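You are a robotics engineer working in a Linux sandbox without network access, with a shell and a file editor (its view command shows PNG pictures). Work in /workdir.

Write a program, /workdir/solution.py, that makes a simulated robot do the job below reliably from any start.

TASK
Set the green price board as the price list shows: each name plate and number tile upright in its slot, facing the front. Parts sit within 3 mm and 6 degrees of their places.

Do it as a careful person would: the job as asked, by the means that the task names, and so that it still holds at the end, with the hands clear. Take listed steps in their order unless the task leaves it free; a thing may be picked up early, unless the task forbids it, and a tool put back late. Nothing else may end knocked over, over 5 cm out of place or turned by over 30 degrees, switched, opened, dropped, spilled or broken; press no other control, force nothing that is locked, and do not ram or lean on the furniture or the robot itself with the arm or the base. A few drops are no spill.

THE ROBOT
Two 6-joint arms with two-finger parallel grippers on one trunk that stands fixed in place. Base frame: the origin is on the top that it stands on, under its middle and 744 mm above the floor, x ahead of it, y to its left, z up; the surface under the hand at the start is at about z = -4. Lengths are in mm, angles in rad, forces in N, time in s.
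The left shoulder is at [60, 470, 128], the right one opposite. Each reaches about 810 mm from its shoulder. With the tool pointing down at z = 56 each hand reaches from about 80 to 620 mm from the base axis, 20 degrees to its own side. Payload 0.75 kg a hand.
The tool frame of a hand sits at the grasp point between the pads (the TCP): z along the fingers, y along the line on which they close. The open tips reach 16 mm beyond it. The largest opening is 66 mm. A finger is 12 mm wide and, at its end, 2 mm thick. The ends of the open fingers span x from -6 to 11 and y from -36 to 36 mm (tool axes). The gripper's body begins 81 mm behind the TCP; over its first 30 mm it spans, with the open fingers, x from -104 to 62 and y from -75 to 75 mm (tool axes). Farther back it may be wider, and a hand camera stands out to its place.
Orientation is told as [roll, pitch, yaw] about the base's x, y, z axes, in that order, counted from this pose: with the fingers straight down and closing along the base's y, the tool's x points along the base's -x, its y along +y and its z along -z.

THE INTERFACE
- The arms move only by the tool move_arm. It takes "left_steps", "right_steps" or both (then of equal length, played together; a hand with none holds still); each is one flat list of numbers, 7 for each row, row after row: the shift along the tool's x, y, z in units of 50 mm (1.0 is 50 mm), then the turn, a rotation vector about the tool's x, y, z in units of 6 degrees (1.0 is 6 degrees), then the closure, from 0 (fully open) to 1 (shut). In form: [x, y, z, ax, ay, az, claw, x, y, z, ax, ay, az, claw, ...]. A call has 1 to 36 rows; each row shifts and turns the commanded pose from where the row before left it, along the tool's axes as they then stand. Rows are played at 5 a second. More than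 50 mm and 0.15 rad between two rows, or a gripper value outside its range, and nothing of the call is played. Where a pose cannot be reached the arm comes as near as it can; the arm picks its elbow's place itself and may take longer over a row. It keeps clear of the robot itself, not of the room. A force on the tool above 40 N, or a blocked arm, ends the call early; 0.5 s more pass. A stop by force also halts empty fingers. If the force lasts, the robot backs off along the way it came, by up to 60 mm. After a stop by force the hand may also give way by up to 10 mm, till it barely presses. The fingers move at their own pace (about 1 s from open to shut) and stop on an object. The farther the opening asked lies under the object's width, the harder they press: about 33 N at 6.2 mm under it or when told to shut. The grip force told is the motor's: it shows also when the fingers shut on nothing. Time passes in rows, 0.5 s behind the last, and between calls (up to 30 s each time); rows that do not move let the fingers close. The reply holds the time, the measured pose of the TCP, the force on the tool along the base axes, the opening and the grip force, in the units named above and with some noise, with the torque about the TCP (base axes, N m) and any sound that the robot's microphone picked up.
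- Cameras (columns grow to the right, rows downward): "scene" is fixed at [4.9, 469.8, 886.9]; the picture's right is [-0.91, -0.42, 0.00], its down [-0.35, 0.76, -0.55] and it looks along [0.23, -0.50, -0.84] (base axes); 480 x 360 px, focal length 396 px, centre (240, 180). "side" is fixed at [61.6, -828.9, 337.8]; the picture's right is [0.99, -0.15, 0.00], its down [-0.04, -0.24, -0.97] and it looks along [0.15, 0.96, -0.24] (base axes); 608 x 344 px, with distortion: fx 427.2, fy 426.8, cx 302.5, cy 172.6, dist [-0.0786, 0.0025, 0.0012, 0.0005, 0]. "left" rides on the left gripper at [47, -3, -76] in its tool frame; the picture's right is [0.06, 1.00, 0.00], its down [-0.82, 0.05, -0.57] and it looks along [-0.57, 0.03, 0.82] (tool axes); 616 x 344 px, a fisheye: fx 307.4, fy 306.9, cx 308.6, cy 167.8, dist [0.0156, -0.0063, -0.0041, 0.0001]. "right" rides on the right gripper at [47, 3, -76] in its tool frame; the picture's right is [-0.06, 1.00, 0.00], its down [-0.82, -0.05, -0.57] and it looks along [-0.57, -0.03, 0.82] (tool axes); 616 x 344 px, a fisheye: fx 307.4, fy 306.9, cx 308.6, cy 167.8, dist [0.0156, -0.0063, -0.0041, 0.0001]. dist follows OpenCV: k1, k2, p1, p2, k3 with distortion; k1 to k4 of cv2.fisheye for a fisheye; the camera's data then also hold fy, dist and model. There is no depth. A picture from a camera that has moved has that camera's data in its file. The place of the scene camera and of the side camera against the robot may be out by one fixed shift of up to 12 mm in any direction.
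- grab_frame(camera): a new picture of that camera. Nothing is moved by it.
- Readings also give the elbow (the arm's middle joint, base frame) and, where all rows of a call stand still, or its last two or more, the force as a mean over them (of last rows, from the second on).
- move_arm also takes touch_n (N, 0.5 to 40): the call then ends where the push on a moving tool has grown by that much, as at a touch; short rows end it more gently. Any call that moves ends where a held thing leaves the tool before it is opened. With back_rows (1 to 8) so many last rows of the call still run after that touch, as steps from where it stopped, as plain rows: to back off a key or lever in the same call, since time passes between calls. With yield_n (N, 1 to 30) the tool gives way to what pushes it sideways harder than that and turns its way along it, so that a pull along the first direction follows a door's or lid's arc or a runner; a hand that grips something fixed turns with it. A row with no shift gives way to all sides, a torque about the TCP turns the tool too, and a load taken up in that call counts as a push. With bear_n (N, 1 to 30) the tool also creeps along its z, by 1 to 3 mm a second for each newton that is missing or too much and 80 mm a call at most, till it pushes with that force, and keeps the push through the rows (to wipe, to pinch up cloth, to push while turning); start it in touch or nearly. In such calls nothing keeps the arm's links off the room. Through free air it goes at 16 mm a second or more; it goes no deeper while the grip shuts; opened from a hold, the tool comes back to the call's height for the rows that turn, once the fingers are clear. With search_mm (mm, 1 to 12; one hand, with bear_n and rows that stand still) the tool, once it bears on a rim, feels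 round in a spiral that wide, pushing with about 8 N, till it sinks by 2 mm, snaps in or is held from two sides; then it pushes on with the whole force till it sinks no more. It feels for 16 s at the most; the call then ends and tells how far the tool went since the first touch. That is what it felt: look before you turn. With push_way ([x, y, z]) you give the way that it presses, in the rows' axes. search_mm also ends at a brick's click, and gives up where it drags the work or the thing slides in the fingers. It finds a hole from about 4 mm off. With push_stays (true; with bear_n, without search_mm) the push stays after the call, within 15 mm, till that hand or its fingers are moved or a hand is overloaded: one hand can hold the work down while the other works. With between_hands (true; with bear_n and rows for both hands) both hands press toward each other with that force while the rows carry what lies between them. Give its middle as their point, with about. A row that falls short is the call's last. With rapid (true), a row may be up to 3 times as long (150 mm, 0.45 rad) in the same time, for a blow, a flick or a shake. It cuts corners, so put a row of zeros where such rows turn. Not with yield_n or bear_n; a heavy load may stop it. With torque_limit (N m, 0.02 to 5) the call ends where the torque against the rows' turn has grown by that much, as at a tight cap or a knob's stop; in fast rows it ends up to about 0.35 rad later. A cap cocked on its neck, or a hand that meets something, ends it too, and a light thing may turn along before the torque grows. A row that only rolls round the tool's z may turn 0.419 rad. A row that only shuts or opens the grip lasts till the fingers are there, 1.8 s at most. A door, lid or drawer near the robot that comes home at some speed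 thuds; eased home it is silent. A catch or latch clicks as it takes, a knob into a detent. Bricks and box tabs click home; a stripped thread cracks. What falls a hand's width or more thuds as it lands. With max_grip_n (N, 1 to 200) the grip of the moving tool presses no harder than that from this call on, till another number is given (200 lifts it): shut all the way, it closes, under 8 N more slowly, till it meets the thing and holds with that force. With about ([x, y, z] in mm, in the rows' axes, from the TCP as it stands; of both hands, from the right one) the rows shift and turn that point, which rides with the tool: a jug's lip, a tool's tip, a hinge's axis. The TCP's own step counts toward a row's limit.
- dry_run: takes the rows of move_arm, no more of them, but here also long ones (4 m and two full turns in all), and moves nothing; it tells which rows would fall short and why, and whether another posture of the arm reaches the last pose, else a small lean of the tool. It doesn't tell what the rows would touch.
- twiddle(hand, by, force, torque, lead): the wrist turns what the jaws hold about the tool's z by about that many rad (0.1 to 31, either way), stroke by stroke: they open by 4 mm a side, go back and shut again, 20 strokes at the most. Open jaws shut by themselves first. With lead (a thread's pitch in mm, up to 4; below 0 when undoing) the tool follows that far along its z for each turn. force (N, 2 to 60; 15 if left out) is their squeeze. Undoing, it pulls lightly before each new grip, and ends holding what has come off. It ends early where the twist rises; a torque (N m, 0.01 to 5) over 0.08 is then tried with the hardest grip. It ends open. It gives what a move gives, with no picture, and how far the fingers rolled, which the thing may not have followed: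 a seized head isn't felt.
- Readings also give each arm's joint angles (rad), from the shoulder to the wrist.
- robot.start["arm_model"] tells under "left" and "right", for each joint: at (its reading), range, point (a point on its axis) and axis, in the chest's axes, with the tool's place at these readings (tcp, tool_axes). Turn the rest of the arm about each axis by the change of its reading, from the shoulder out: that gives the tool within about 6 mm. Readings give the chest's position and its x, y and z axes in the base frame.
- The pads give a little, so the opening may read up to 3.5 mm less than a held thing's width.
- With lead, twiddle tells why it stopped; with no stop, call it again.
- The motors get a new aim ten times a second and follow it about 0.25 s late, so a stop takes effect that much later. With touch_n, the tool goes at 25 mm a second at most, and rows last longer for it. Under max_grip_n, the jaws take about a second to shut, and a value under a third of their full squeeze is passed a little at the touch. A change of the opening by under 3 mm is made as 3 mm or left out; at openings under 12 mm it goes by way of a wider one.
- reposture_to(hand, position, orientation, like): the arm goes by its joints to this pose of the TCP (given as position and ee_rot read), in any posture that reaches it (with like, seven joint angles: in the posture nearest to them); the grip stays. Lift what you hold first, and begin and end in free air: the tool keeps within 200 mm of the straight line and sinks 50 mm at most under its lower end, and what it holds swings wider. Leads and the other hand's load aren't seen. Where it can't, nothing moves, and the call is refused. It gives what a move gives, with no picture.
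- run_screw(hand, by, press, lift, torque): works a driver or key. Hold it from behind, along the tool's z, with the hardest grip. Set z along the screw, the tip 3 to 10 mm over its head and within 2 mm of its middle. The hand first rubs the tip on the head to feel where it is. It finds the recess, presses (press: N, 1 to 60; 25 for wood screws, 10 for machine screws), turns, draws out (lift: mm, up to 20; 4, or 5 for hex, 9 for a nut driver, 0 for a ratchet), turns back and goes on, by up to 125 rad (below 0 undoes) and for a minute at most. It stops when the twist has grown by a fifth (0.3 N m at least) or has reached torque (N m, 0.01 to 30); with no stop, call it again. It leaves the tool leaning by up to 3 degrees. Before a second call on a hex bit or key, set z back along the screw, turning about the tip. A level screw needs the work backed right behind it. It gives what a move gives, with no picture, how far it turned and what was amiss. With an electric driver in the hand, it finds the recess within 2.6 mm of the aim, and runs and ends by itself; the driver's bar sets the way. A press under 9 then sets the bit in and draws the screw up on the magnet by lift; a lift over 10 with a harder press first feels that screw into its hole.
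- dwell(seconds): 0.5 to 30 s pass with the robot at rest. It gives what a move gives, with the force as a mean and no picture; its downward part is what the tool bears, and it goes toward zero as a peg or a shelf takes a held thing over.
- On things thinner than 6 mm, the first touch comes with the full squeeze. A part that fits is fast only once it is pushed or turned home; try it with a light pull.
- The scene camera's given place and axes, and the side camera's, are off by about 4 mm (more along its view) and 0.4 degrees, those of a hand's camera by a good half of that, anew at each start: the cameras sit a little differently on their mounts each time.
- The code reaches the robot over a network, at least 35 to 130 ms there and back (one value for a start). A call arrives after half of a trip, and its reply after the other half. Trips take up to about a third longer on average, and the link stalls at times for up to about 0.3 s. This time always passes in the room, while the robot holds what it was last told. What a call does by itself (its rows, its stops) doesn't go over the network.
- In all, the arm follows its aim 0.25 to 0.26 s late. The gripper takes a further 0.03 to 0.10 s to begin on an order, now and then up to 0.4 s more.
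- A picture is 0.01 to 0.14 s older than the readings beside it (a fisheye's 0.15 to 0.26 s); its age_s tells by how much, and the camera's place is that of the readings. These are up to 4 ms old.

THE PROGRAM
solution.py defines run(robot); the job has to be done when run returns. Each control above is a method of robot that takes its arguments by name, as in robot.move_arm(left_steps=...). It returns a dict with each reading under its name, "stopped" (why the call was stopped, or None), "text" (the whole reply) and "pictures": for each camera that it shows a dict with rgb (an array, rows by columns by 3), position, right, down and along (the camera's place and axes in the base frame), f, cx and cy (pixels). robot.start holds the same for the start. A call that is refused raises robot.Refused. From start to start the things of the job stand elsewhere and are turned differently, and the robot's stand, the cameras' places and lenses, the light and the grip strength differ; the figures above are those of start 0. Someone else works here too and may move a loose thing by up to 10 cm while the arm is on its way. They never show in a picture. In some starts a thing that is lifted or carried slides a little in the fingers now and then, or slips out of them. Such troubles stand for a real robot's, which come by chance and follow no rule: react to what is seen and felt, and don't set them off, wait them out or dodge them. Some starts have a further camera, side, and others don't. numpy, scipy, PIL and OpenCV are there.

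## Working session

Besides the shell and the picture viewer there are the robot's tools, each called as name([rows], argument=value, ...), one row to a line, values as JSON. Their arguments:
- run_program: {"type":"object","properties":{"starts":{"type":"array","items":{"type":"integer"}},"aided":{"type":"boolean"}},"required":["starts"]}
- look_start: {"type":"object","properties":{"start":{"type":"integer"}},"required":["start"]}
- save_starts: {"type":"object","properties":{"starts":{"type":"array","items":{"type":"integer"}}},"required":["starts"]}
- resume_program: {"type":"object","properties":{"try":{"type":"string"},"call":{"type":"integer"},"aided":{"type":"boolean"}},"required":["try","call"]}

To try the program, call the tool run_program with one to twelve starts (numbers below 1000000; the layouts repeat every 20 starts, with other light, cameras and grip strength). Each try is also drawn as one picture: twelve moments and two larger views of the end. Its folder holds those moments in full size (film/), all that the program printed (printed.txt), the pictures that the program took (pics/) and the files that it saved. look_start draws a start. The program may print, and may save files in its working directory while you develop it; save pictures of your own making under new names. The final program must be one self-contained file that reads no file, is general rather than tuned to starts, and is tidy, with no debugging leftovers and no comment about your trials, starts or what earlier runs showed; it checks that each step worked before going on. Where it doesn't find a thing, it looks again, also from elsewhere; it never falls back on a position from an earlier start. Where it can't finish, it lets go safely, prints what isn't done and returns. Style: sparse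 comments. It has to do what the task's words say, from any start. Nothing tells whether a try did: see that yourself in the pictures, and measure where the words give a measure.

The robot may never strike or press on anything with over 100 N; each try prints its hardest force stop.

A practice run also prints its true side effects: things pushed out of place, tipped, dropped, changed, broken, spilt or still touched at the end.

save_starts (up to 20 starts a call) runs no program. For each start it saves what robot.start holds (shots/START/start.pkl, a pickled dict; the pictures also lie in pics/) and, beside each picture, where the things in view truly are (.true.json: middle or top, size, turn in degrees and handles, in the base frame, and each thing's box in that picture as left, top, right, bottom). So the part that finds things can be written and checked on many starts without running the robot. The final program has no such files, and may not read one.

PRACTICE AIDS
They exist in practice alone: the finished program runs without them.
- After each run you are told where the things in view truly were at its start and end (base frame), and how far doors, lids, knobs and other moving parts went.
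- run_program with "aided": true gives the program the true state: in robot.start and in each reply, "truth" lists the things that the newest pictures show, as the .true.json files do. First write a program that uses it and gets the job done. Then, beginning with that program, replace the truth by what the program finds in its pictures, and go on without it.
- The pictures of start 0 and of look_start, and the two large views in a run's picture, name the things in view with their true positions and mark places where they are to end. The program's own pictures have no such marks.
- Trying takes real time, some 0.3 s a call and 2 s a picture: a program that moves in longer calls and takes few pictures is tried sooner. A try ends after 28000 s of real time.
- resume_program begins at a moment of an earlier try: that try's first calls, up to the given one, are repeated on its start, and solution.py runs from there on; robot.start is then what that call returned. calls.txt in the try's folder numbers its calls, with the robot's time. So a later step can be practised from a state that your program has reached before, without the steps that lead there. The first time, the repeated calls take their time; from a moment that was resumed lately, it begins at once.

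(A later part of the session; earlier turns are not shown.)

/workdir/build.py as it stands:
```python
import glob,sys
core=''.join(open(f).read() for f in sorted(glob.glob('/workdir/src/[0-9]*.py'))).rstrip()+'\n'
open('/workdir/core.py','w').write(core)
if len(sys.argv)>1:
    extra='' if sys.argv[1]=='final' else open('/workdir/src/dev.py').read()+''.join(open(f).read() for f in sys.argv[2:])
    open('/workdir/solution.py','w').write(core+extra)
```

```bash
cd /workdir && ls runs | tail -5 && wc -l src/*.py
```

```text
035_start76
035_start78
036_start70
036_start76
036_start78
   132 src/1_geometry.py
   414 src/2_vision.py
   251 src/3_world.py
   215 src/4_arm.py
   106 src/5_reading.py
   140 src/6_stray.py
   289 src/7_rescue.py
   344 src/8_task.py
     2 src/am.py
   123 src/dev.py
     7 src/x1.py
    31 src/x10.py
    23 src/x11.py
    21 src/x2.py
    60 src/x3.py
    31 src/x4.py
    31 src/x5.py
    18 src/x6.py
    19 src/x7.py
    11 src/x8.py
    47 src/x9.py
  2315 total
```

```bash
cd /workdir && python3 build.py final && wc solution.py && sed -n 1,420p solution.py
```

```text
 1891 12039 98465 solution.py
"""Sets the price board from the price list, guided by the two hand cameras.

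Poses are 4x4 matrices in mm. The frame of a thing or part has its origin under
its middle, x to the right as seen from the front, y to the back and z up.
"""
import collections
import contextlib
import copy
import functools
import itertools

import cv2
import numpy as np
from scipy import ndimage
from scipy.optimize import linear_sum_assignment
from scipy.spatial import cKDTree
from scipy.spatial.transform import Rotation

DEG = np.pi / 180
TILE, PLATE, THICK, TALL = 34.0, 130.0, 6.0, 52.0


class Trouble(Exception):
    """A step did not work."""


# ---------------------------------------------------------------- geometry

def frame(rotation=None, place=(0, 0, 0)):
    pose = np.eye(4)
    if rotation is not None:
        pose[:3, :3] = rotation
    pose[:3, 3] = place
    return pose


def shift(x=0.0, y=0.0, z=0.0):
    return frame(None, (x, y, z))


def turn(axis, angle):
    i, j = {"x": (1, 2), "y": (2, 0), "z": (0, 1)}[axis]
    pose = np.eye(4)
    pose[i, i] = pose[j, j] = np.cos(angle)
    pose[j, i] = np.sin(angle)
    pose[i, j] = -pose[j, i]
    return pose


def inv(pose):
    return frame(pose[:3, :3].T, -pose[:3, :3].T @ pose[:3, 3])


def apply(pose, points):
    return np.asarray(points) @ pose[:3, :3].T + pose[:3, 3]


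def twist(v):
    return frame(cv2.Rodrigues(np.array(v[3:], float))[0], v[:3])


def untwist(pose):
    return np.r_[pose[:3, 3], Rotation.from_matrix(pose[:3, :3]).as_rotvec()]


def adjoint(pose):
    r = pose[:3, :3]
    return np.block([[r, np.cross(np.eye(3), pose[:3, 3]) @ r], [np.zeros((3, 3)), r]])


def spread(pose, mm, degrees):
    """Covariance of a twist that has these deviations along the axes of pose."""
    root = adjoint(pose) * np.r_[np.ones(3) * mm, np.ones(3) * degrees * DEG]
    return root @ root.T


def unit(v):
    return v / (np.linalg.norm(v, axis=-1, keepdims=True) + 1e-12)


def corners(x, y, z):
    return np.array(list(itertools.product(x, y, z)), float)


class Chain:
    """Kinematics of one arm: waist, shoulder, elbow and a three-joint wrist."""

    def __init__(self, model, chest):
        points = np.array(model["point"], float)
        upper = points[3] - points[1]
        self.sign = np.sign(model["axis"][0][2])
        self.shoulder = points[1] + chest
        self.upper = np.linalg.norm(upper)
        self.fore = np.linalg.norm(points[5] - points[3])
        self.hand = np.linalg.norm(np.array(model["tcp"]) - points[5])
        waist = self.sign * model["at"][0]
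        self.crank = np.arctan2(upper[:2] @ [np.cos(waist), np.sin(waist)], upper[2]) - model["at"][1]
        self.limits = np.delete(np.array(model["range"], float), 2, axis=0)
        # Keep away from the stretched elbow and the straight wrist.
        self.limits[2, 0], self.limits[4, 0] = self.crank + 0.12, 0.12

    def forward(self, q):
        waist = turn("z", self.sign * q[0])
        fore = waist @ turn("y", q[1] + q[2])
        pose = fore @ turn("z", self.sign * q[3]) @ turn("y", q[4]) @ turn("z", self.sign * q[5])
        pose[:3, 3] = (self.shoulder + self.upper * (waist @ turn("y", q[1] + self.crank))[:3, 2]
                       + self.fore * fore[:3, 2] + self.hand * pose[:3, 2])
        return pose

    def inverse(self, pose):
        d = pose[:3, 3] - self.hand * pose[:3, 2] - self.shoulder
        far, a, b = np.linalg.norm(d), self.upper, self.fore
        waist, line = np.arctan2(d[1], d[0]), np.arctan2(np.hypot(d[0], d[1]), d[2])
        upper = line - np.arccos(np.clip((a * a + far * far - b * b) / (2 * a * far), -1, 1))
        fore = line + np.arccos(np.clip((b * b + far * far - a * a) / (2 * b * far), -1, 1))
        w = (turn("z", waist) @ turn("y", fore)).T @ pose
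        return np.array([self.sign * waist, upper - self.crank, fore - upper + self.crank,
                         self.sign * np.arctan2(w[1, 2], w[0, 2]), np.arccos(np.clip(w[2, 2], -1, 1)),
                         self.sign * np.arctan2(w[2, 1], -w[2, 0])])

    def leeway(self, q):
        return min((q - self.limits[:, 0]).min(), (self.limits[:, 1] - q).min())

    def load(self, q):
        """Rough gravity torque on each joint, N m."""
        s, c = np.sin(q[1] + q[2]), np.cos(q[1] + q[2])
        elbow = 3.4 * s + 0.55 * (s * np.cos(q[4]) + c * np.cos(q[3]) * np.sin(q[4]))
        return np.array([0, elbow + 6.6 * np.sin(q[1] + self.crank), elbow,
                         -0.55 * s * np.sin(q[3]) * np.sin(q[4]),
                         0.55 * (c * np.sin(q[4]) + s * np.cos(q[3]) * np.cos(q[4])), 0])


# ---------------------------------------------------------------- pictures

WOOD, GREEN, HOLE, GREY, WHITE = range(5)
# Typical colour of an upright and of a level face of each material.
SHADES = np.array([(215, 170, 120), (215, 170, 120), (22, 42, 26), (60, 105, 75), (20, 30, 22), (20, 30, 22),
                   (65, 60, 58), (110, 108, 112), (120, 110, 98), (240, 232, 215)], float)
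# Outline of a shut finger as its camera sees it: inner edge, tip, back, knuckle.
FINGER = np.array([(-34.0, 9.0, -74.4), (-24.66, 6.35, -49.05), (-1.4, -0.23, 14.15), (8.83, 0.01, 15.21),
                   (17.84, 24.61, -34.68), (26.5, 25.3, -46.2), (26.9, 26.5, -52.0), (24.4, 27.0, -57.4),
                   (18.6, 27.9, -59.9), (3.0, 28.0, -72.0)])
RANDOM = np.random.default_rng(0)


class Shot:
    """A picture of a hand's fisheye camera."""

    def __init__(self, picture):
        self.rgb = np.asarray(picture["rgb"], np.float32)
        self.linear = ((self.rgb + 8) / 255) ** 2.2
        self.focal = np.array([picture["f"], picture.get("fy", picture["f"])])
        self.centre = np.array([picture["cx"], picture["cy"]]) - 0.5
        self.bend = np.r_[np.array(picture["dist"], float)[::-1], 1.0]
        axes = np.column_stack([picture["right"], picture["down"], picture["along"]])
        self.told_pose = frame(Rotation.from_matrix(axes).as_matrix(), picture["position"])
        v, u = np.indices(self.rgb.shape[:2])
        self.mask = (np.hypot(u - self.centre[0], v - self.centre[1]) < 1.07 * self.focal[0]).astype(np.uint8)
        self.hide([])
        self.far, self.any_background = np.full_like(self.room, 2000), False

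    def project(self, points):
        r = np.hypot(points[..., 0], points[..., 1]) + 1e-9
        angle = np.minimum(np.arctan2(r, points[..., 2]), 1.5)
        return points[..., :2] * (angle * np.polyval(self.bend, angle ** 2) / r)[..., None] * self.focal + self.centre

    def rays(self, uv):
        xy = (uv - self.centre) / self.focal
        angle = r = np.linalg.norm(xy, axis=-1, keepdims=True) + 1e-9
        for _ in range(4):
            angle = r / np.polyval(self.bend, angle ** 2)
        return np.concatenate([xy / r * np.sin(angle), np.cos(angle)], -1)

    @staticmethod
    def sample(image, uv):
        return cv2.remap(image, uv.astype(np.float32), None, cv2.INTER_LINEAR)

    def hide(self, polygons):
        """Masks the polygons; self.room is each pixel's distance from what is masked."""
        for polygon in polygons:
            cv2.fillPoly(self.mask, [np.round(polygon).astype(np.int32)], 0)
        self.room = cv2.distanceTransform(np.pad(self.mask, 1), cv2.DIST_L2, 3)[1:-1, 1:-1].copy()

    def shows(self, points):
        uv = self.project(points)
        return (self.sample(self.room, uv) > 3) & (np.linalg.norm(points, axis=-1) < self.sample(self.far, uv) + 2)

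    def hull(self, view, box):
        """The polygon that a box (x0, x1, y0, y1, z0, z1) covers."""
        points = corners(*(np.linspace(box[k], box[k + 1], 5) for k in (0, 2, 4)))
        return cv2.convexHull(np.round(self.project(apply(view, points))).astype(np.int32))[:, 0]

    def hide_fingers(self, mount, opening):
        outline = np.linspace(FINGER[:-1], FINGER[1:], 6, axis=1).reshape(-1, 3) + [0, opening / 2, 0]
        sides = [self.project(apply(inv(mount), outline * [1, s, 1])) for s in (-1, 1)]
        self.hide([np.vstack([uv, uv[[-1, 0]] + [0, 999]]) for uv in sides])

    def normals(self, points, ways):
        """Pixels of edge points, the edges' normals there and their pixels per mm."""
        uv = self.project(points)
        along = (self.project(points + 0.1 * ways) - uv) * 10
        return uv, unit(along)[:, ::-1] * [1, -1], np.linalg.norm(along, axis=1)

    def jacobian(self, points, normal):
        uv = self.project(points)
        move = np.stack([((self.project(points + 0.01 * e) - uv) * normal).sum(1) * 100 for e in np.eye(3)], 1)
        return np.hstack([move, np.cross(points, move)])

    def slopes(self, uv, normal, contrast, reach):
        """Relative change of colour towards contrast, at each pixel along the normals."""
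        grid = uv[:, None] + np.arange(-reach - 3, reach + 4.0)[:, None] * normal[:, None]
        along = (normal[:, ::-1] * [1, -1])[:, None]
        line = sum(self.sample(self.linear, grid + k * along) for k in (-1.5, 0, 1.5))
        level = ndimage.gaussian_filter1d(line, 7.0, axis=1, mode="reflect") * 2.2 + 1e-3
        slope = ndimage.gaussian_filter1d(line, 1.0, axis=1, order=1, mode="nearest") / level
        change = np.linalg.norm(slope, axis=2) if self.any_background else (slope * contrast[:, None]).sum(2)
        return (change * (self.sample(self.room, grid) > 3.5))[:, 3:-3]


def strongest(slopes, floor=0.04):
    """Offset of the best edge in each row, and whether there is one."""
    reach = slopes.shape[1] // 2
    offsets = np.arange(1 - reach, reach)
    a, b, c = slopes[:, :-2], slopes[:, 1:-1], slopes[:, 2:]
    peak = (b > a) & (b >= c) & (b > floor) & (a * c != 0)
    score = peak * np.minimum(b, 0.25) * np.exp(-2.0 * (offsets / reach) ** 2)
    at = np.arange(len(slopes)), score.argmax(1)
    a, b, c = a[at], b[at], c[at]
    return offsets[at[1]] + np.clip(0.5 * (a - c) / (a - 2 * b + c - 1e-9), -1, 1), score[at] > 0


def fit_mount(told, shots):
    """The camera's pose on its hand, from the fingers' outlines in (shot, opening) pairs."""
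    spans = [(1, 0.05, 0.95, 24), (2, 0.25, 0.75, 6), (3, 0.12, 0.82, 18)]
    points = np.vstack([FINGER[k] + np.linspace(a, b, n)[:, None] * (FINGER[k + 1] - FINGER[k]) for k, a, b, n in spans])
    ways = np.vstack([np.tile(unit(FINGER[k + 1] - FINGER[k]), (n, 1)) for k, _, _, n in spans])
    prior = 0.3 * np.linalg.inv(spread(np.eye(4), 1.8, 0.17))
    mount = told
    for reach in (28, 20, 14, 9, 6, 4):
        found = []
        for (shot, opening), side in itertools.product(shots, (-1, 1)):
            seen = apply(inv(mount), (points + [0, opening / 2, 0]) * [1, side, 1])
            uv, normal, _ = shot.normals(seen, side * ways * [1, side, 1] @ mount[:3, :3])
            slopes = shot.slopes(uv, normal, np.full((len(uv), 3), 0.58), reach)
            found.append((shot.jacobian(seen, normal), *strongest(slopes, 0.1)))
        jac, off, ok = map(np.concatenate, zip(*found))
        step = np.zeros(6)
        for k in range(8):
            weight = ok / (1 + ((off - jac @ step) / max(0.7, reach / (1 + k))) ** 2) ** 2
            step = np.linalg.solve(jac.T * weight @ jac + prior,
                                   jac.T @ (weight * off) - prior @ untwist(inv(mount) @ told))
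        mount = mount @ inv(twist(step))
    return mount, np.mean(ok & (abs(off - jac @ step) < 1))


class Solid:
    """A shape made of boxes (x0, x1, y0, y1, z0, z1, material), with points along its edges."""

    def __init__(self, boxes, pitch=3.0):
        boxes = np.array(boxes, float)
        self.low, self.high, self.material = boxes[:, 0:6:2], boxes[:, 1:6:2], boxes[:, 6].astype(int)
        self.pitch = pitch
        points, axes, owners = [], [], []
        for box, size in enumerate(self.high - self.low):
            for axis, corner in itertools.product(range(3), itertools.product((0.0, 1.0), repeat=2)):
                n = int(round(size[axis] / pitch))
                if n and (size[2] > 1.5 or corner[1]):
                    share = np.insert(np.tile(corner, (n, 1)), axis, (np.arange(n) + 0.5) / n, axis=1)
                    points.append(self.low[box] + share * size)
                    axes += [axis] * n
                    owners += [box] * n
        self.points, self.axis, self.owner = np.vstack(points), np.array(axes), np.array(owners)
        # A slot looks dark from part way down its bevel.
        self.marks = self.points - np.outer(self.material[self.owner] == HOLE, [0, 0, 0.5])

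    def cast(self, view, rays):
        """Distance to the first hit of each camera ray, and the shade there."""
        origin, scale = inv(view)[:3, 3], 1 / (rays @ view[:3, :3] + 1e-12)[:, None]
        a, b = (self.low - origin) * scale, (self.high - origin) * scale
        entries = np.minimum(a, b)
        near = entries.max(2)
        near[(near > np.maximum(a, b).min(2)) | (near < 0)] = np.inf
        at = np.arange(len(rays)), near.argmin(1)
        return near[at], np.where(np.isfinite(near[at]), 2 * self.material[at[1]] + (entries[at].argmax(1) == 2), 0)


def first_hits(solids, rays):
    """Distance and shade of the nearest of the (solid, view) pairs along each ray."""
    far, shade = map(np.array, zip(*(solid.cast(view, rays) for solid, view in solids)))
    return far.min(0), shade[far.argmin(0), np.arange(len(rays))]


class Edges:
    """The edge points of a solid that should show in a shot, among other (solid, relative pose) pairs."""

    def __init__(self, shot, solid, view, others=()):
        solids = [(solid, view)] + [(other, view @ pose) for other, pose in others]
        points = apply(view, solid.points)
        index = np.flatnonzero(shot.sample(shot.room, shot.project(points)[None])[0] > 6)
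        index = index[first_hits(solids, points[index])[0] > 0.997]
        uv, normal, scale = shot.normals(points[index], view[:3, :3].T[solid.axis[index]])
        shade = [first_hits(solids, shot.rays(uv + k * normal))[1] for k in (2.5, 0.15, -0.15, -2.5)]
        contrast = np.log((SHADES[shade[0]] + 25) / (SHADES[shade[3]] + 25))
        # Wood may lie in shadow, so against anything about as bright only its hue counts.
        light = contrast.mean(1, keepdims=True)
        by_hue = (np.minimum(shade[0], shade[3]) == 0)[:, None] & (abs(light) < 0.5)
        strength = np.linalg.norm(np.where(by_hue, contrast, light / 1.7), axis=1)
        keep = (strength > 0.45) & (shade[0] == shade[1]) & (shade[2] == shade[3])
        contrast = np.where(by_hue, 2 * unit(contrast - light), unit(contrast))
        self.index, self.normal, self.contrast = index[keep], normal[keep], contrast[keep]
        self.weight = np.minimum(1, scale[keep] * solid.pitch / 4)
        self.marks = solid.marks[self.index]
        bevel = (solid.material[solid.owner[self.index]] == HOLE) * shot.focal[0] / np.linalg.norm(points[self.index], axis=1)
        self.slack = np.hypot(1.5, 1.3 * bevel)
        self.uv = shot.project(apply(view, self.marks))


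class Fit:
    """The pose of a solid in the camera's frame, fitted to a shot's edges from a guess and its covariance."""

    def __init__(self, shot, solid, guess, doubt, others=(), least=30):
        self.shot, self.solid, self.others, self.least = shot, solid, others, least
        self.view, self.quality, self.support, self.info = guess, 0.0, 0.0, np.zeros((6, 6))
        if self.search(doubt) and self.search(doubt / 6):
            self.refine(guess, np.linalg.inv(doubt))

    def look(self):
        self.edges = Edges(self.shot, self.solid, self.view, self.others)
        return len(self.edges.index) >= self.least

    def search(self, doubt):
        if not self.look():
            return False
        e = self.edges
        some = RANDOM.permutation(len(e.index))[:400]
        root = np.linalg.cholesky(doubt)
        jac = self.shot.jacobian(apply(self.view, e.marks[some]), e.normal[some]) @ root
        scatter = np.percentile(np.linalg.norm(jac, axis=1), 70)
        reach = int(np.clip(3 * scatter, 8, 70))
        slopes = np.clip(self.shot.slopes(e.uv[some], e.normal[some], e.contrast[some], reach) / 0.2, -0.3, 1)
        weight = e.weight[some] / e.weight[some].sum()
        tries = np.vstack([np.zeros(6), RANDOM.normal(size=(1500, 6))])
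        for blur in np.geomspace(max(scatter / 3, 1.5), 1, 5):
            soft = ndimage.maximum_filter1d(slopes, 2 * int(blur) - 1, axis=1)
            soft = ndimage.gaussian_filter1d(soft, 0.7 * blur, axis=1)
            soft[:, [0, -1]] = 0
            at = np.clip(np.rint(tries @ jac.T).astype(int) + reach, 0, 2 * reach)
            best = tries[np.argsort(0.003 * (tries ** 2).sum(1) - soft[np.arange(len(jac)), at] @ weight)[:50]]
            stride = np.linalg.cholesky(np.linalg.inv(jac.T @ jac / len(jac) / (0.4 * blur) ** 2 + 4 * np.eye(6)))
            tries = np.vstack([best, np.repeat(best, 29, axis=0) + RANDOM.normal(size=(1450, 6)) @ stride.T])
        self.view = twist(root @ best[0]) @ self.view
        return True

    def refine(self, guess, prior):
        for reach in (6, 4, 4):
            if not self.look():
                return
            e = self.edges
            off, ok = strongest(self.shot.slopes(e.uv, e.normal, e.contrast, reach))
            target = e.uv + off[:, None] * e.normal
            for k in range(6):
                points = apply(self.view, e.marks)
                jac = self.shot.jacobian(points, e.normal)
                miss = ((target - self.shot.project(points)) * e.normal).sum(1)
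                weight = e.weight * ok / (1 + (miss / max(0.9, reach / (2 + k))) ** 2) ** 2
                self.info = jac.T * weight @ jac
                pull = jac.T @ (weight * miss) - prior @ untwist(self.view @ inv(guess))
                self.view = twist(np.linalg.solve(self.info + prior, pull)) @ self.view
        self.agree = ok & (abs(miss) < e.slack)
        self.support = e.weight @ self.agree
        # Long edges say nothing about a shift along them, so the cross edges are judged apart.
        long = self.solid.axis[e.index] == 0
        self.quality = min((e.weight @ (self.agree & group) + 6) / (e.weight @ group + 8) for group in (long, ~long))


def cross_lines(shots, uv):
    """Along a strip sampled every quarter pixel: how clearly a line crosses it in all the shots, and its redness."""
    strengths, hues = [], []
    for shot in shots:
        line = shot.sample(shot.linear, uv).mean(0) + 0.002
        level = ndimage.gaussian_filter1d(line, 14, 0) + 0.01
        slope, bend = (4 ** order * ndimage.gaussian_filter1d(line, 4, 0, order, truncate=6) / level for order in (1, 2))
        strengths.append(np.maximum(np.hypot(slope.mean(1), 2.5 * slope.std(1)), -2 * bend.mean(1)))
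        hues.append(ndimage.gaussian_filter1d(np.log(line[:, 0] / line[:, 1]), 4))
    inside = ndimage.minimum_filter1d((uv[0, :, 1] > 0) & (uv[0, :, 1] < len(shots[0].rgb) - 1), 25)
    return inside * (0.9 * np.min(strengths, 0) + 0.1 * np.max(strengths, 0)), np.min(hues, 0)


def edge_on(shots, view, width, pivot, sunk=0.0):
    """How a part that is seen edge on has moved from its view, within its own plane.

    Its outline has three bends: the near foot, which may be hidden once it is sunk in a slot, and both ends of
    the top. Returns the move, whether it is more than the error of the view, and whether the bends were seen.
    """
    eye, focal = inv(view)[:3, 3] * [1, 0, 1], shots[0].focal[0]
    near = np.sign(eye[0])
    bends = np.array([(1, 0, sunk), (1, 0, TALL), (-1, 0, TALL)]) * [near * width / 2, 1, 1]

    def slid(x, z, angle):
        return shift(x, 0, z) @ shift(*pivot) @ turn("y", angle * DEG) @ shift(*-pivot)

    def bearings(points):
        return np.arctan2(near * (eye - points)[:, 0], (eye - points)[:, 2]) * focal

    expected, outline = bearings(bends), np.linspace(bends[:-1], bends[1:], 20, axis=1).reshape(-1, 3)
    sweep = np.arange(expected.min() - 120, expected.max() + 120, 0.25)
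    far = np.interp(sweep, np.minimum.accumulate(bearings(outline)[::-1])[::-1], np.linalg.norm(outline - eye, axis=1))
    spine = eye - far[:, None] * np.c_[near * np.sin(sweep / focal), 0 * sweep, np.cos(sweep / focal)]
    strip = shots[0].project(apply(view, spine + corners([0], np.linspace(-1.5, 1.5, 11), [0])[:, None]))
    strength, hue = cross_lines(shots, strip)
    green = np.cumsum(hue < np.percentile(hue[(sweep > expected[1]) & (sweep < expected[2])], 70) - 0.4)
    peaks = (strength > 0.045) & (strength == ndimage.maximum_filter1d(strength, 29))
    places, worth = sweep[peaks], 7 * np.tanh((strength[peaks] - 0.035) / 0.1)

    best = None
    options = [[-1, *[k for k in np.argsort(abs(places - at))[:6] if abs(places[k] - at) < 100]] for at in expected]
    for moved, *choice in itertools.product((False, True), *options):
        seen = np.array(choice) >= 0
        chosen = np.array(choice)[seen]
        if (np.diff(chosen) > 0).all() and not (moved and sunk and seen[0]):
```

```bash
cd /workdir && cp solution.py final_037.py && sed -n '/^class Job/,$p' solution.py
```

```text
class Job:
    def __init__(self, robot):
        self.world, self.faults = World(), (Trouble, robot.Refused)
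        self.arms = [Arm(robot, side, self.world) for side in ("left", "right")]
        self.slots = self.world.slots
        self.wanted, self.trouble = {}, None

    def use(self, arm):
        for other in self.arms:
            if other is not arm:
                other.park()

    def reaches(self, arm, poses):
        self.use(arm)
        return arm.reaches(poses)

    def ease(self, arm, poses, shape=BODY):
        """How comfortably the arm holds the poses; below zero it cannot."""
        leeway = min(self.world.joints(arm, pose)[1] for pose in poses) - 0.08
        if leeway < -0.1:
            return leeway
        body, shape = (np.vstack([apply(pose, points) for pose in poses]) for points in (BODY, shape))
        return min(leeway, (np.linalg.norm(body[:, :2] - arm.chain.shoulder[:2], axis=1).min() - 45) / 200,
                   (np.linalg.norm(body[:, :2], axis=1).min() - 22) / 200, (self.world.headroom(shape, 6) - 4) / 50)

    def prepare(self):
        for arm in self.arms:
            arm.align()
            arm.rise(max(0.0, 280 - arm.pose()[2, 3]), 32)
            arm.park()
            arm.calibrate()

    def missing(self):
        return [thing.name for thing in (*self.world.things, self.world.sheet) if not thing.found]

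    def survey(self):
        """Looks over the table from more and more places, until everything is found."""
        for lookouts in LOOKOUTS:
            for arm in self.arms if self.missing() else ():
                self.use(arm)
                for lookout in lookouts:
                    self.scan(arm, arm.peer(arm.station(*lookout)))
        if self.missing():
            raise Trouble("not found: " + ", ".join(self.missing()))

    def scan(self, arm, shot):
        """Brings the places up to date; returns the things that the shot confirms."""
        world = self.world
        seen = [thing for thing in world.things if thing.found and world.track(arm, shot, thing)]
        if arm.pose()[2, 3] > 200:
            seen += [thing for thing in world.things if not thing.found and world.discover(arm, shot, thing)]
        if world.board.found and arm.pose()[2, 3] > 170 and world.discover_sheet(arm, shot):
            seen.append(world.sheet)
        return seen

    def read(self, faces):
        """Takes pictures until each of the faces has been seen clearly."""
        world, reader, used = self.world, Reader(self.world, faces), [np.full(3, np.inf)]
        while not reader.done() and len(used) < 7:
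            self.survey()
            views = ((arm, pose) for arm, pose in reader.vantages(self.arms)
                     if np.linalg.norm(pose[:3, 3] - used, axis=1).min() > 30 and self.ease(arm, [pose]) > 0.1
                     and world.headroom(apply(pose, hand_points(WIDE)), 25) > 25)
            arm, pose = next((view for view in itertools.islice(views, 20) if self.reaches(view[0], view[1:])), (0, 0))
            if not arm:
                break
            shot = arm.peer(pose)
            used.append(pose[:3, 3])
            self.scan(arm, shot)
            if reader.thing.found:
                reader.offer(shot, inv(world.camera(arm)) @ world.pose(reader.thing))
        return faces

    def choose(self):
        """Gives each slot of the board the part whose lettering matches the list."""
        world = self.world
        stock = world.plates.slots + world.tiles.slots
        for _ in range(3):
            self.survey()
            listed = self.read(list_faces(world.sheet))
            for holder in (world.plates, world.tiles):
                for slot, face in zip(holder.slots, self.read([slot_face(slot) for slot in holder.slots])):
                    slot.part.face = face
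            likeness = np.array([[face.likeness(slot.part.face) for slot in stock] for face in listed])
            pairs = zip(*linear_sum_assignment(-likeness))
            self.wanted = {world.board.slots[i]: stock[k].part for i, k in pairs if likeness[i, k] > 0.78}
            if len(self.wanted) == len(listed):
                break
            world.sheet.found = False

    def docking(self, slot, part, hold):
        """The hand's outermost poses while it puts the part into the slot."""
        seat, near = self.world.seat(slot), near_end(hold)
        return [seat @ pose @ inv(hold) for pose in (shift(z=70), entering(part, near, 0, 0, 8, 1), np.eye(4))]

    def plans(self, part, source, target):
        """The arms and grips that suit both slots, the best first."""
        stand, plans = self.world.seat(source), []
        for arm, way, lean in itertools.product(self.arms, (1, -1), range(-36, 37, 6)):
            grip = grip_pose(part, way, lean)
            poses = [shift(z=z) @ stand @ grip for z in (80, 0)] + self.docking(target, part, inv(grip))
            ease = self.ease(arm, poses)
            if ease > 0:
                roll = max(abs(self.world.joints(arm, pose)[0][5]) for pose in poses[1:3])
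                plans.append(Plan(min(ease, 0.4) - 0.01 * abs(lean) - 0.03 * roll, arm, grip, poses))
        return sorted(plans, key=lambda plan: -plan.merit)

    def plan(self, source, target):
        """The next slot and the way to it: the target, or one from which the other arm can go on."""
        part = source.part
        ways = [(plan.merit + 0.3, target, plan) for plan in self.plans(part, source, target)]
        for stop in self.world.vacancies(part) if not ways or ways[0][0] < 0.15 else ():
            onward = self.plans(part, stop, target)
            if onward and stop is not target:
                ways += [(min(plan.merit, onward[0].merit), stop, plan) for plan in self.plans(part, source, stop)]
        for _, slot, plan in sorted(ways, key=lambda way: -way[0])[:24]:
            if self.reaches(plan.arm, plan.poses):
                return slot, plan
        raise Trouble("out of reach")

    def look(self, arm, thing, must=False):
        """A picture from where the hand is, which has to agree with the known places."""
        shot = arm.shoot()
        seen = [other for other in self.world.things if self.world.track(arm, shot, other)]
        if thing in seen:
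            thing.doubted = False
        elif must and not thing.doubted:
            thing.found, thing.doubted = False, True
        if self.missing():
            raise Trouble("no longer there: " + ", ".join(self.missing()))
        return shot

    def check_hold(self, arm, slot):
        """Looks at the held part against changing backgrounds, to tell how it has slid in the fingers."""
        shots, part, near = [], arm.part, near_end(arm.hold)
        for along, across, height in ((12 + part.width / 5, -14, 76), (0, -9, 66), (14, 12, 70), (0, 8, 66)):
            arm.travel(self.world.seat(slot) @ entering(part, near, along, across, height, 0) @ inv(arm.hold))
            shots.append(self.look(arm, slot.thing, must=not shots))
            if len(shots) > 1:
                view = inv(self.world.mount(arm)) @ arm.hold
                move, _, sure = edge_on(shots[-2:], view, part.width, apply(inv(arm.hold), PAD))
                if sure:
                    break
        arm.hold = arm.hold @ move

    def take(self, arm, slot, grip):
        def above(height):
            return shift(z=height) @ self.world.seat(slot) @ grip

        arm.gap = WIDE
        arm.travel(above(80))
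        self.look(arm, slot.thing, must=True)
        arm.gap = NARROW
        arm.glide([above(34)], 15)
        self.look(arm, slot.thing)
        arm.glide([above(28), above(0)], 12)
        arm.settle(above(0), PAD)
        part, slot.part = slot.part, None
        part.spot = self.world.seat(slot)[:3, 3]
        arm.seize(part, above(0), grip)
        part.spot = None
        arm.rise(25, 8)

    def put(self, arm, slot):
        for across in (0, 1.5, -1.5):
            self.check_hold(arm, slot)
            if self.ease(arm, self.docking(slot, arm.part, arm.hold)) < -0.06:
                raise Trouble("out of reach")
            if self.insert(arm, slot, across):
                arm.part, slot.part = None, arm.part
                arm.set_gap(18.0)
                arm.rise(45)
                return self.check_seat(arm, slot)
            arm.rise(55)
        raise Trouble("it does not enter its slot")

    def insert(self, arm, slot, across):
        """Dips the near corner into the slot, draws it against the slot's end and lowers the rest."""
        def at(*entry):
            return self.world.seat(slot) @ entering(arm.part, near, *entry) @ inv(arm.hold)

        def press(*entries, stride=4):
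            arm.glide([at(*entry) for entry in entries], stride, free=False)
            return apply(inv(self.world.seat(slot)) @ arm.pose(), corner)

        near, rim, draw = near_end(arm.hold), slot.depth, 2.0 * (slot in slot.thing.slots)
        corner = apply(arm.hold, (near * arm.part.width / 2, 0, 0))
        if press((0, 0, 60, 0.2), (0, 0, rim + 18, 0.6), stride=12)[2] > rim + 24:
            return False
        self.look(arm, slot.thing)
        arm.glide([at(-3.5, across, rim + 6, 1)], 8)
        arm.settle(at(-3.5, across, rim + 5, 1), corner)
        # A part that catches on the bevel slides off it when rubbed along it.
        for push in (0, 2, 4):
            press((-3.5, across, rim - 3 - push, 1))
            press((draw, across, rim - 5 - push, 1))
            spot = press((draw, across / 2, rim - 8 - push, 0.6))
            if spot[2] < rim - 5:
                return any(press((along, 0, height, 0.15))[2] < 5 for along, height in ((draw / 2, 1), (0, -2)))
            across -= 0.8 * spot[1]
        return False

    def check_seat(self, arm, slot):
        """A part that doesn't look seated, or that had fallen, is left to be looked at from all round."""
        shot = self.look(arm, slot.thing)
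        view = inv(self.world.camera(arm)) @ self.world.seat(slot)
        _, moved, sure = edge_on([shot], view, slot.width, np.array([0, 0, slot.depth]), slot.depth - 3)
        if moved or not sure or slot.part.spot is not None:
            slot.part.spot, slot.part = self.world.seat(slot)[:3, 3], None
            raise Trouble("it is not seated")

    def stow(self, arm, best=None):
        """Puts the held part into the best slot if the arm can, else into the handiest empty one."""
        self.survey()
        self.use(arm)
        eases = {slot: self.ease(arm, self.docking(slot, arm.part, arm.hold))
                 for slot in self.world.vacancies(arm.part)}
        if max(eases.values(), default=0) <= 0:
            raise Trouble("no slot is in reach")
        self.put(arm, best if eases.get(best, 0) > 0 else max(eases, key=eases.get))

    def set_down(self, arm):
        """Leaves the held part on a clear spot of the table."""
        self.use(arm)
        shape, relief = np.vstack([apply(arm.hold, arm.part.corners), hand_points(WIDE)]), Relief(self.world)
        for margin, x, y, yaw in itertools.product((60, 35, 12), range(130, 440, 50), range(20, 440, 40), (0, -45, 45, -90)):
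            pose = arm.station(x, y, 0, yaw)
            pose = shift(z=self.world.level + 1 - apply(pose, shape)[:, 2].min()) @ pose
            room = min(self.world.headroom(apply(pose, shape), margin), relief.above(relief.map, apply(pose, shape)).min())
            poses, reach = [shift(z=40) @ pose, pose], np.linalg.norm(pose[:2, 3] - arm.chain.shoulder[:2])
            if room > 0 and min(reach, np.hypot(x, y) + 80) > 230 and self.ease(arm, poses) > 0.1 and arm.reaches(poses):
                arm.travel(poses[0])
                arm.glide([pose], 8, free=False)
                arm.part.spot, arm.part = pose[:3, 3], None
                arm.set_gap(WIDE)
                return arm.rise(80)
        raise Trouble("the table has no room")

    def let_go(self):
        for arm, step in itertools.product(self.arms, (self.stow, self.stow, self.set_down)):
            if arm.part and (arm.upright or step == self.set_down):
                self.attempt(step, arm)

    def advance(self, slot):
        """Brings the slot's part one step nearer to it."""
        part = self.wanted[slot]
        self.survey()
        arm = next((arm for arm in self.arms if arm.part), None)
        source = next((other for other in self.slots if other.part is part), None)
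        if arm and arm.part is not part:
            raise Trouble("a hand is full")
        if arm and arm.upright:
            self.stow(arm, slot)
        elif arm:
            Rescue(self, part, slot).hand_over(arm)
        elif not (source is slot or slot.vacant()):
            raise Trouble("the slot is taken")
        elif source:
            stop, plan = self.plan(source, slot)
            self.take(plan.arm, source, plan.grip)
            self.put(plan.arm, stop)
        elif part.spot is not None:
            Rescue(self, part, slot).pick_up()
        else:
            raise Trouble("a part is lost")

    def undone(self):
        return [slot for slot in self.world.board.slots if not slot.part or slot.part is not self.wanted.get(slot)]

    def turn_of(self, slot):
        """Tiles before plates, the lowest step first, and on a step towards the camera of the hand that fills it."""
        source = next((other for other in self.slots if other.part is self.wanted[slot]), None)
        plans = self.plans(self.wanted[slot], source, slot) if source else []
        return slot.width, slot.seat[2, 3], slot.seat[0, 3] * (near_end(inv(plans[0].grip)) if plans else 1)

    def attempt(self, step, *args):
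        """Whether the step worked; if not, the hands draw back."""
        try:
            step(*args)
            return True
        except self.faults as trouble:
            self.trouble = trouble
        for arm in self.arms:
            with contextlib.suppress(*self.faults):
                room = self.world.headroom(apply(arm.pose(), arm.outline()), 10)
                if room < 15:
                    arm.rise(20 - room)
        return False

    def fill(self, slot, patience=30):
        while patience > 0 and slot in self.undone():
            patience -= 1 if self.attempt(self.advance, slot) else 4
        self.let_go()

    def work(self):
        if not all(any(self.attempt(step) for _ in range(3)) for step in (self.prepare, self.choose)):
            return
        for patience, slot in itertools.product((36, 16), sorted(self.wanted, key=self.turn_of)):
            self.fill(slot, patience)

    def finish(self):
        self.let_go()
        for arm in self.arms:
            self.attempt(arm.park)
        for slot in self.undone():
            step, column = divmod(self.slots.index(slot), 4)
            print(f"Not done: {('bottom', 'middle', 'top')[step]} line, " + (f"digit {column}" if column else "name"))
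        print(f"Last trouble: {self.trouble}" if self.undone() else "The price board is set.")


def run(robot):
    job = Job(robot)
    try:
        job.work()
    finally:
        job.finish()
```

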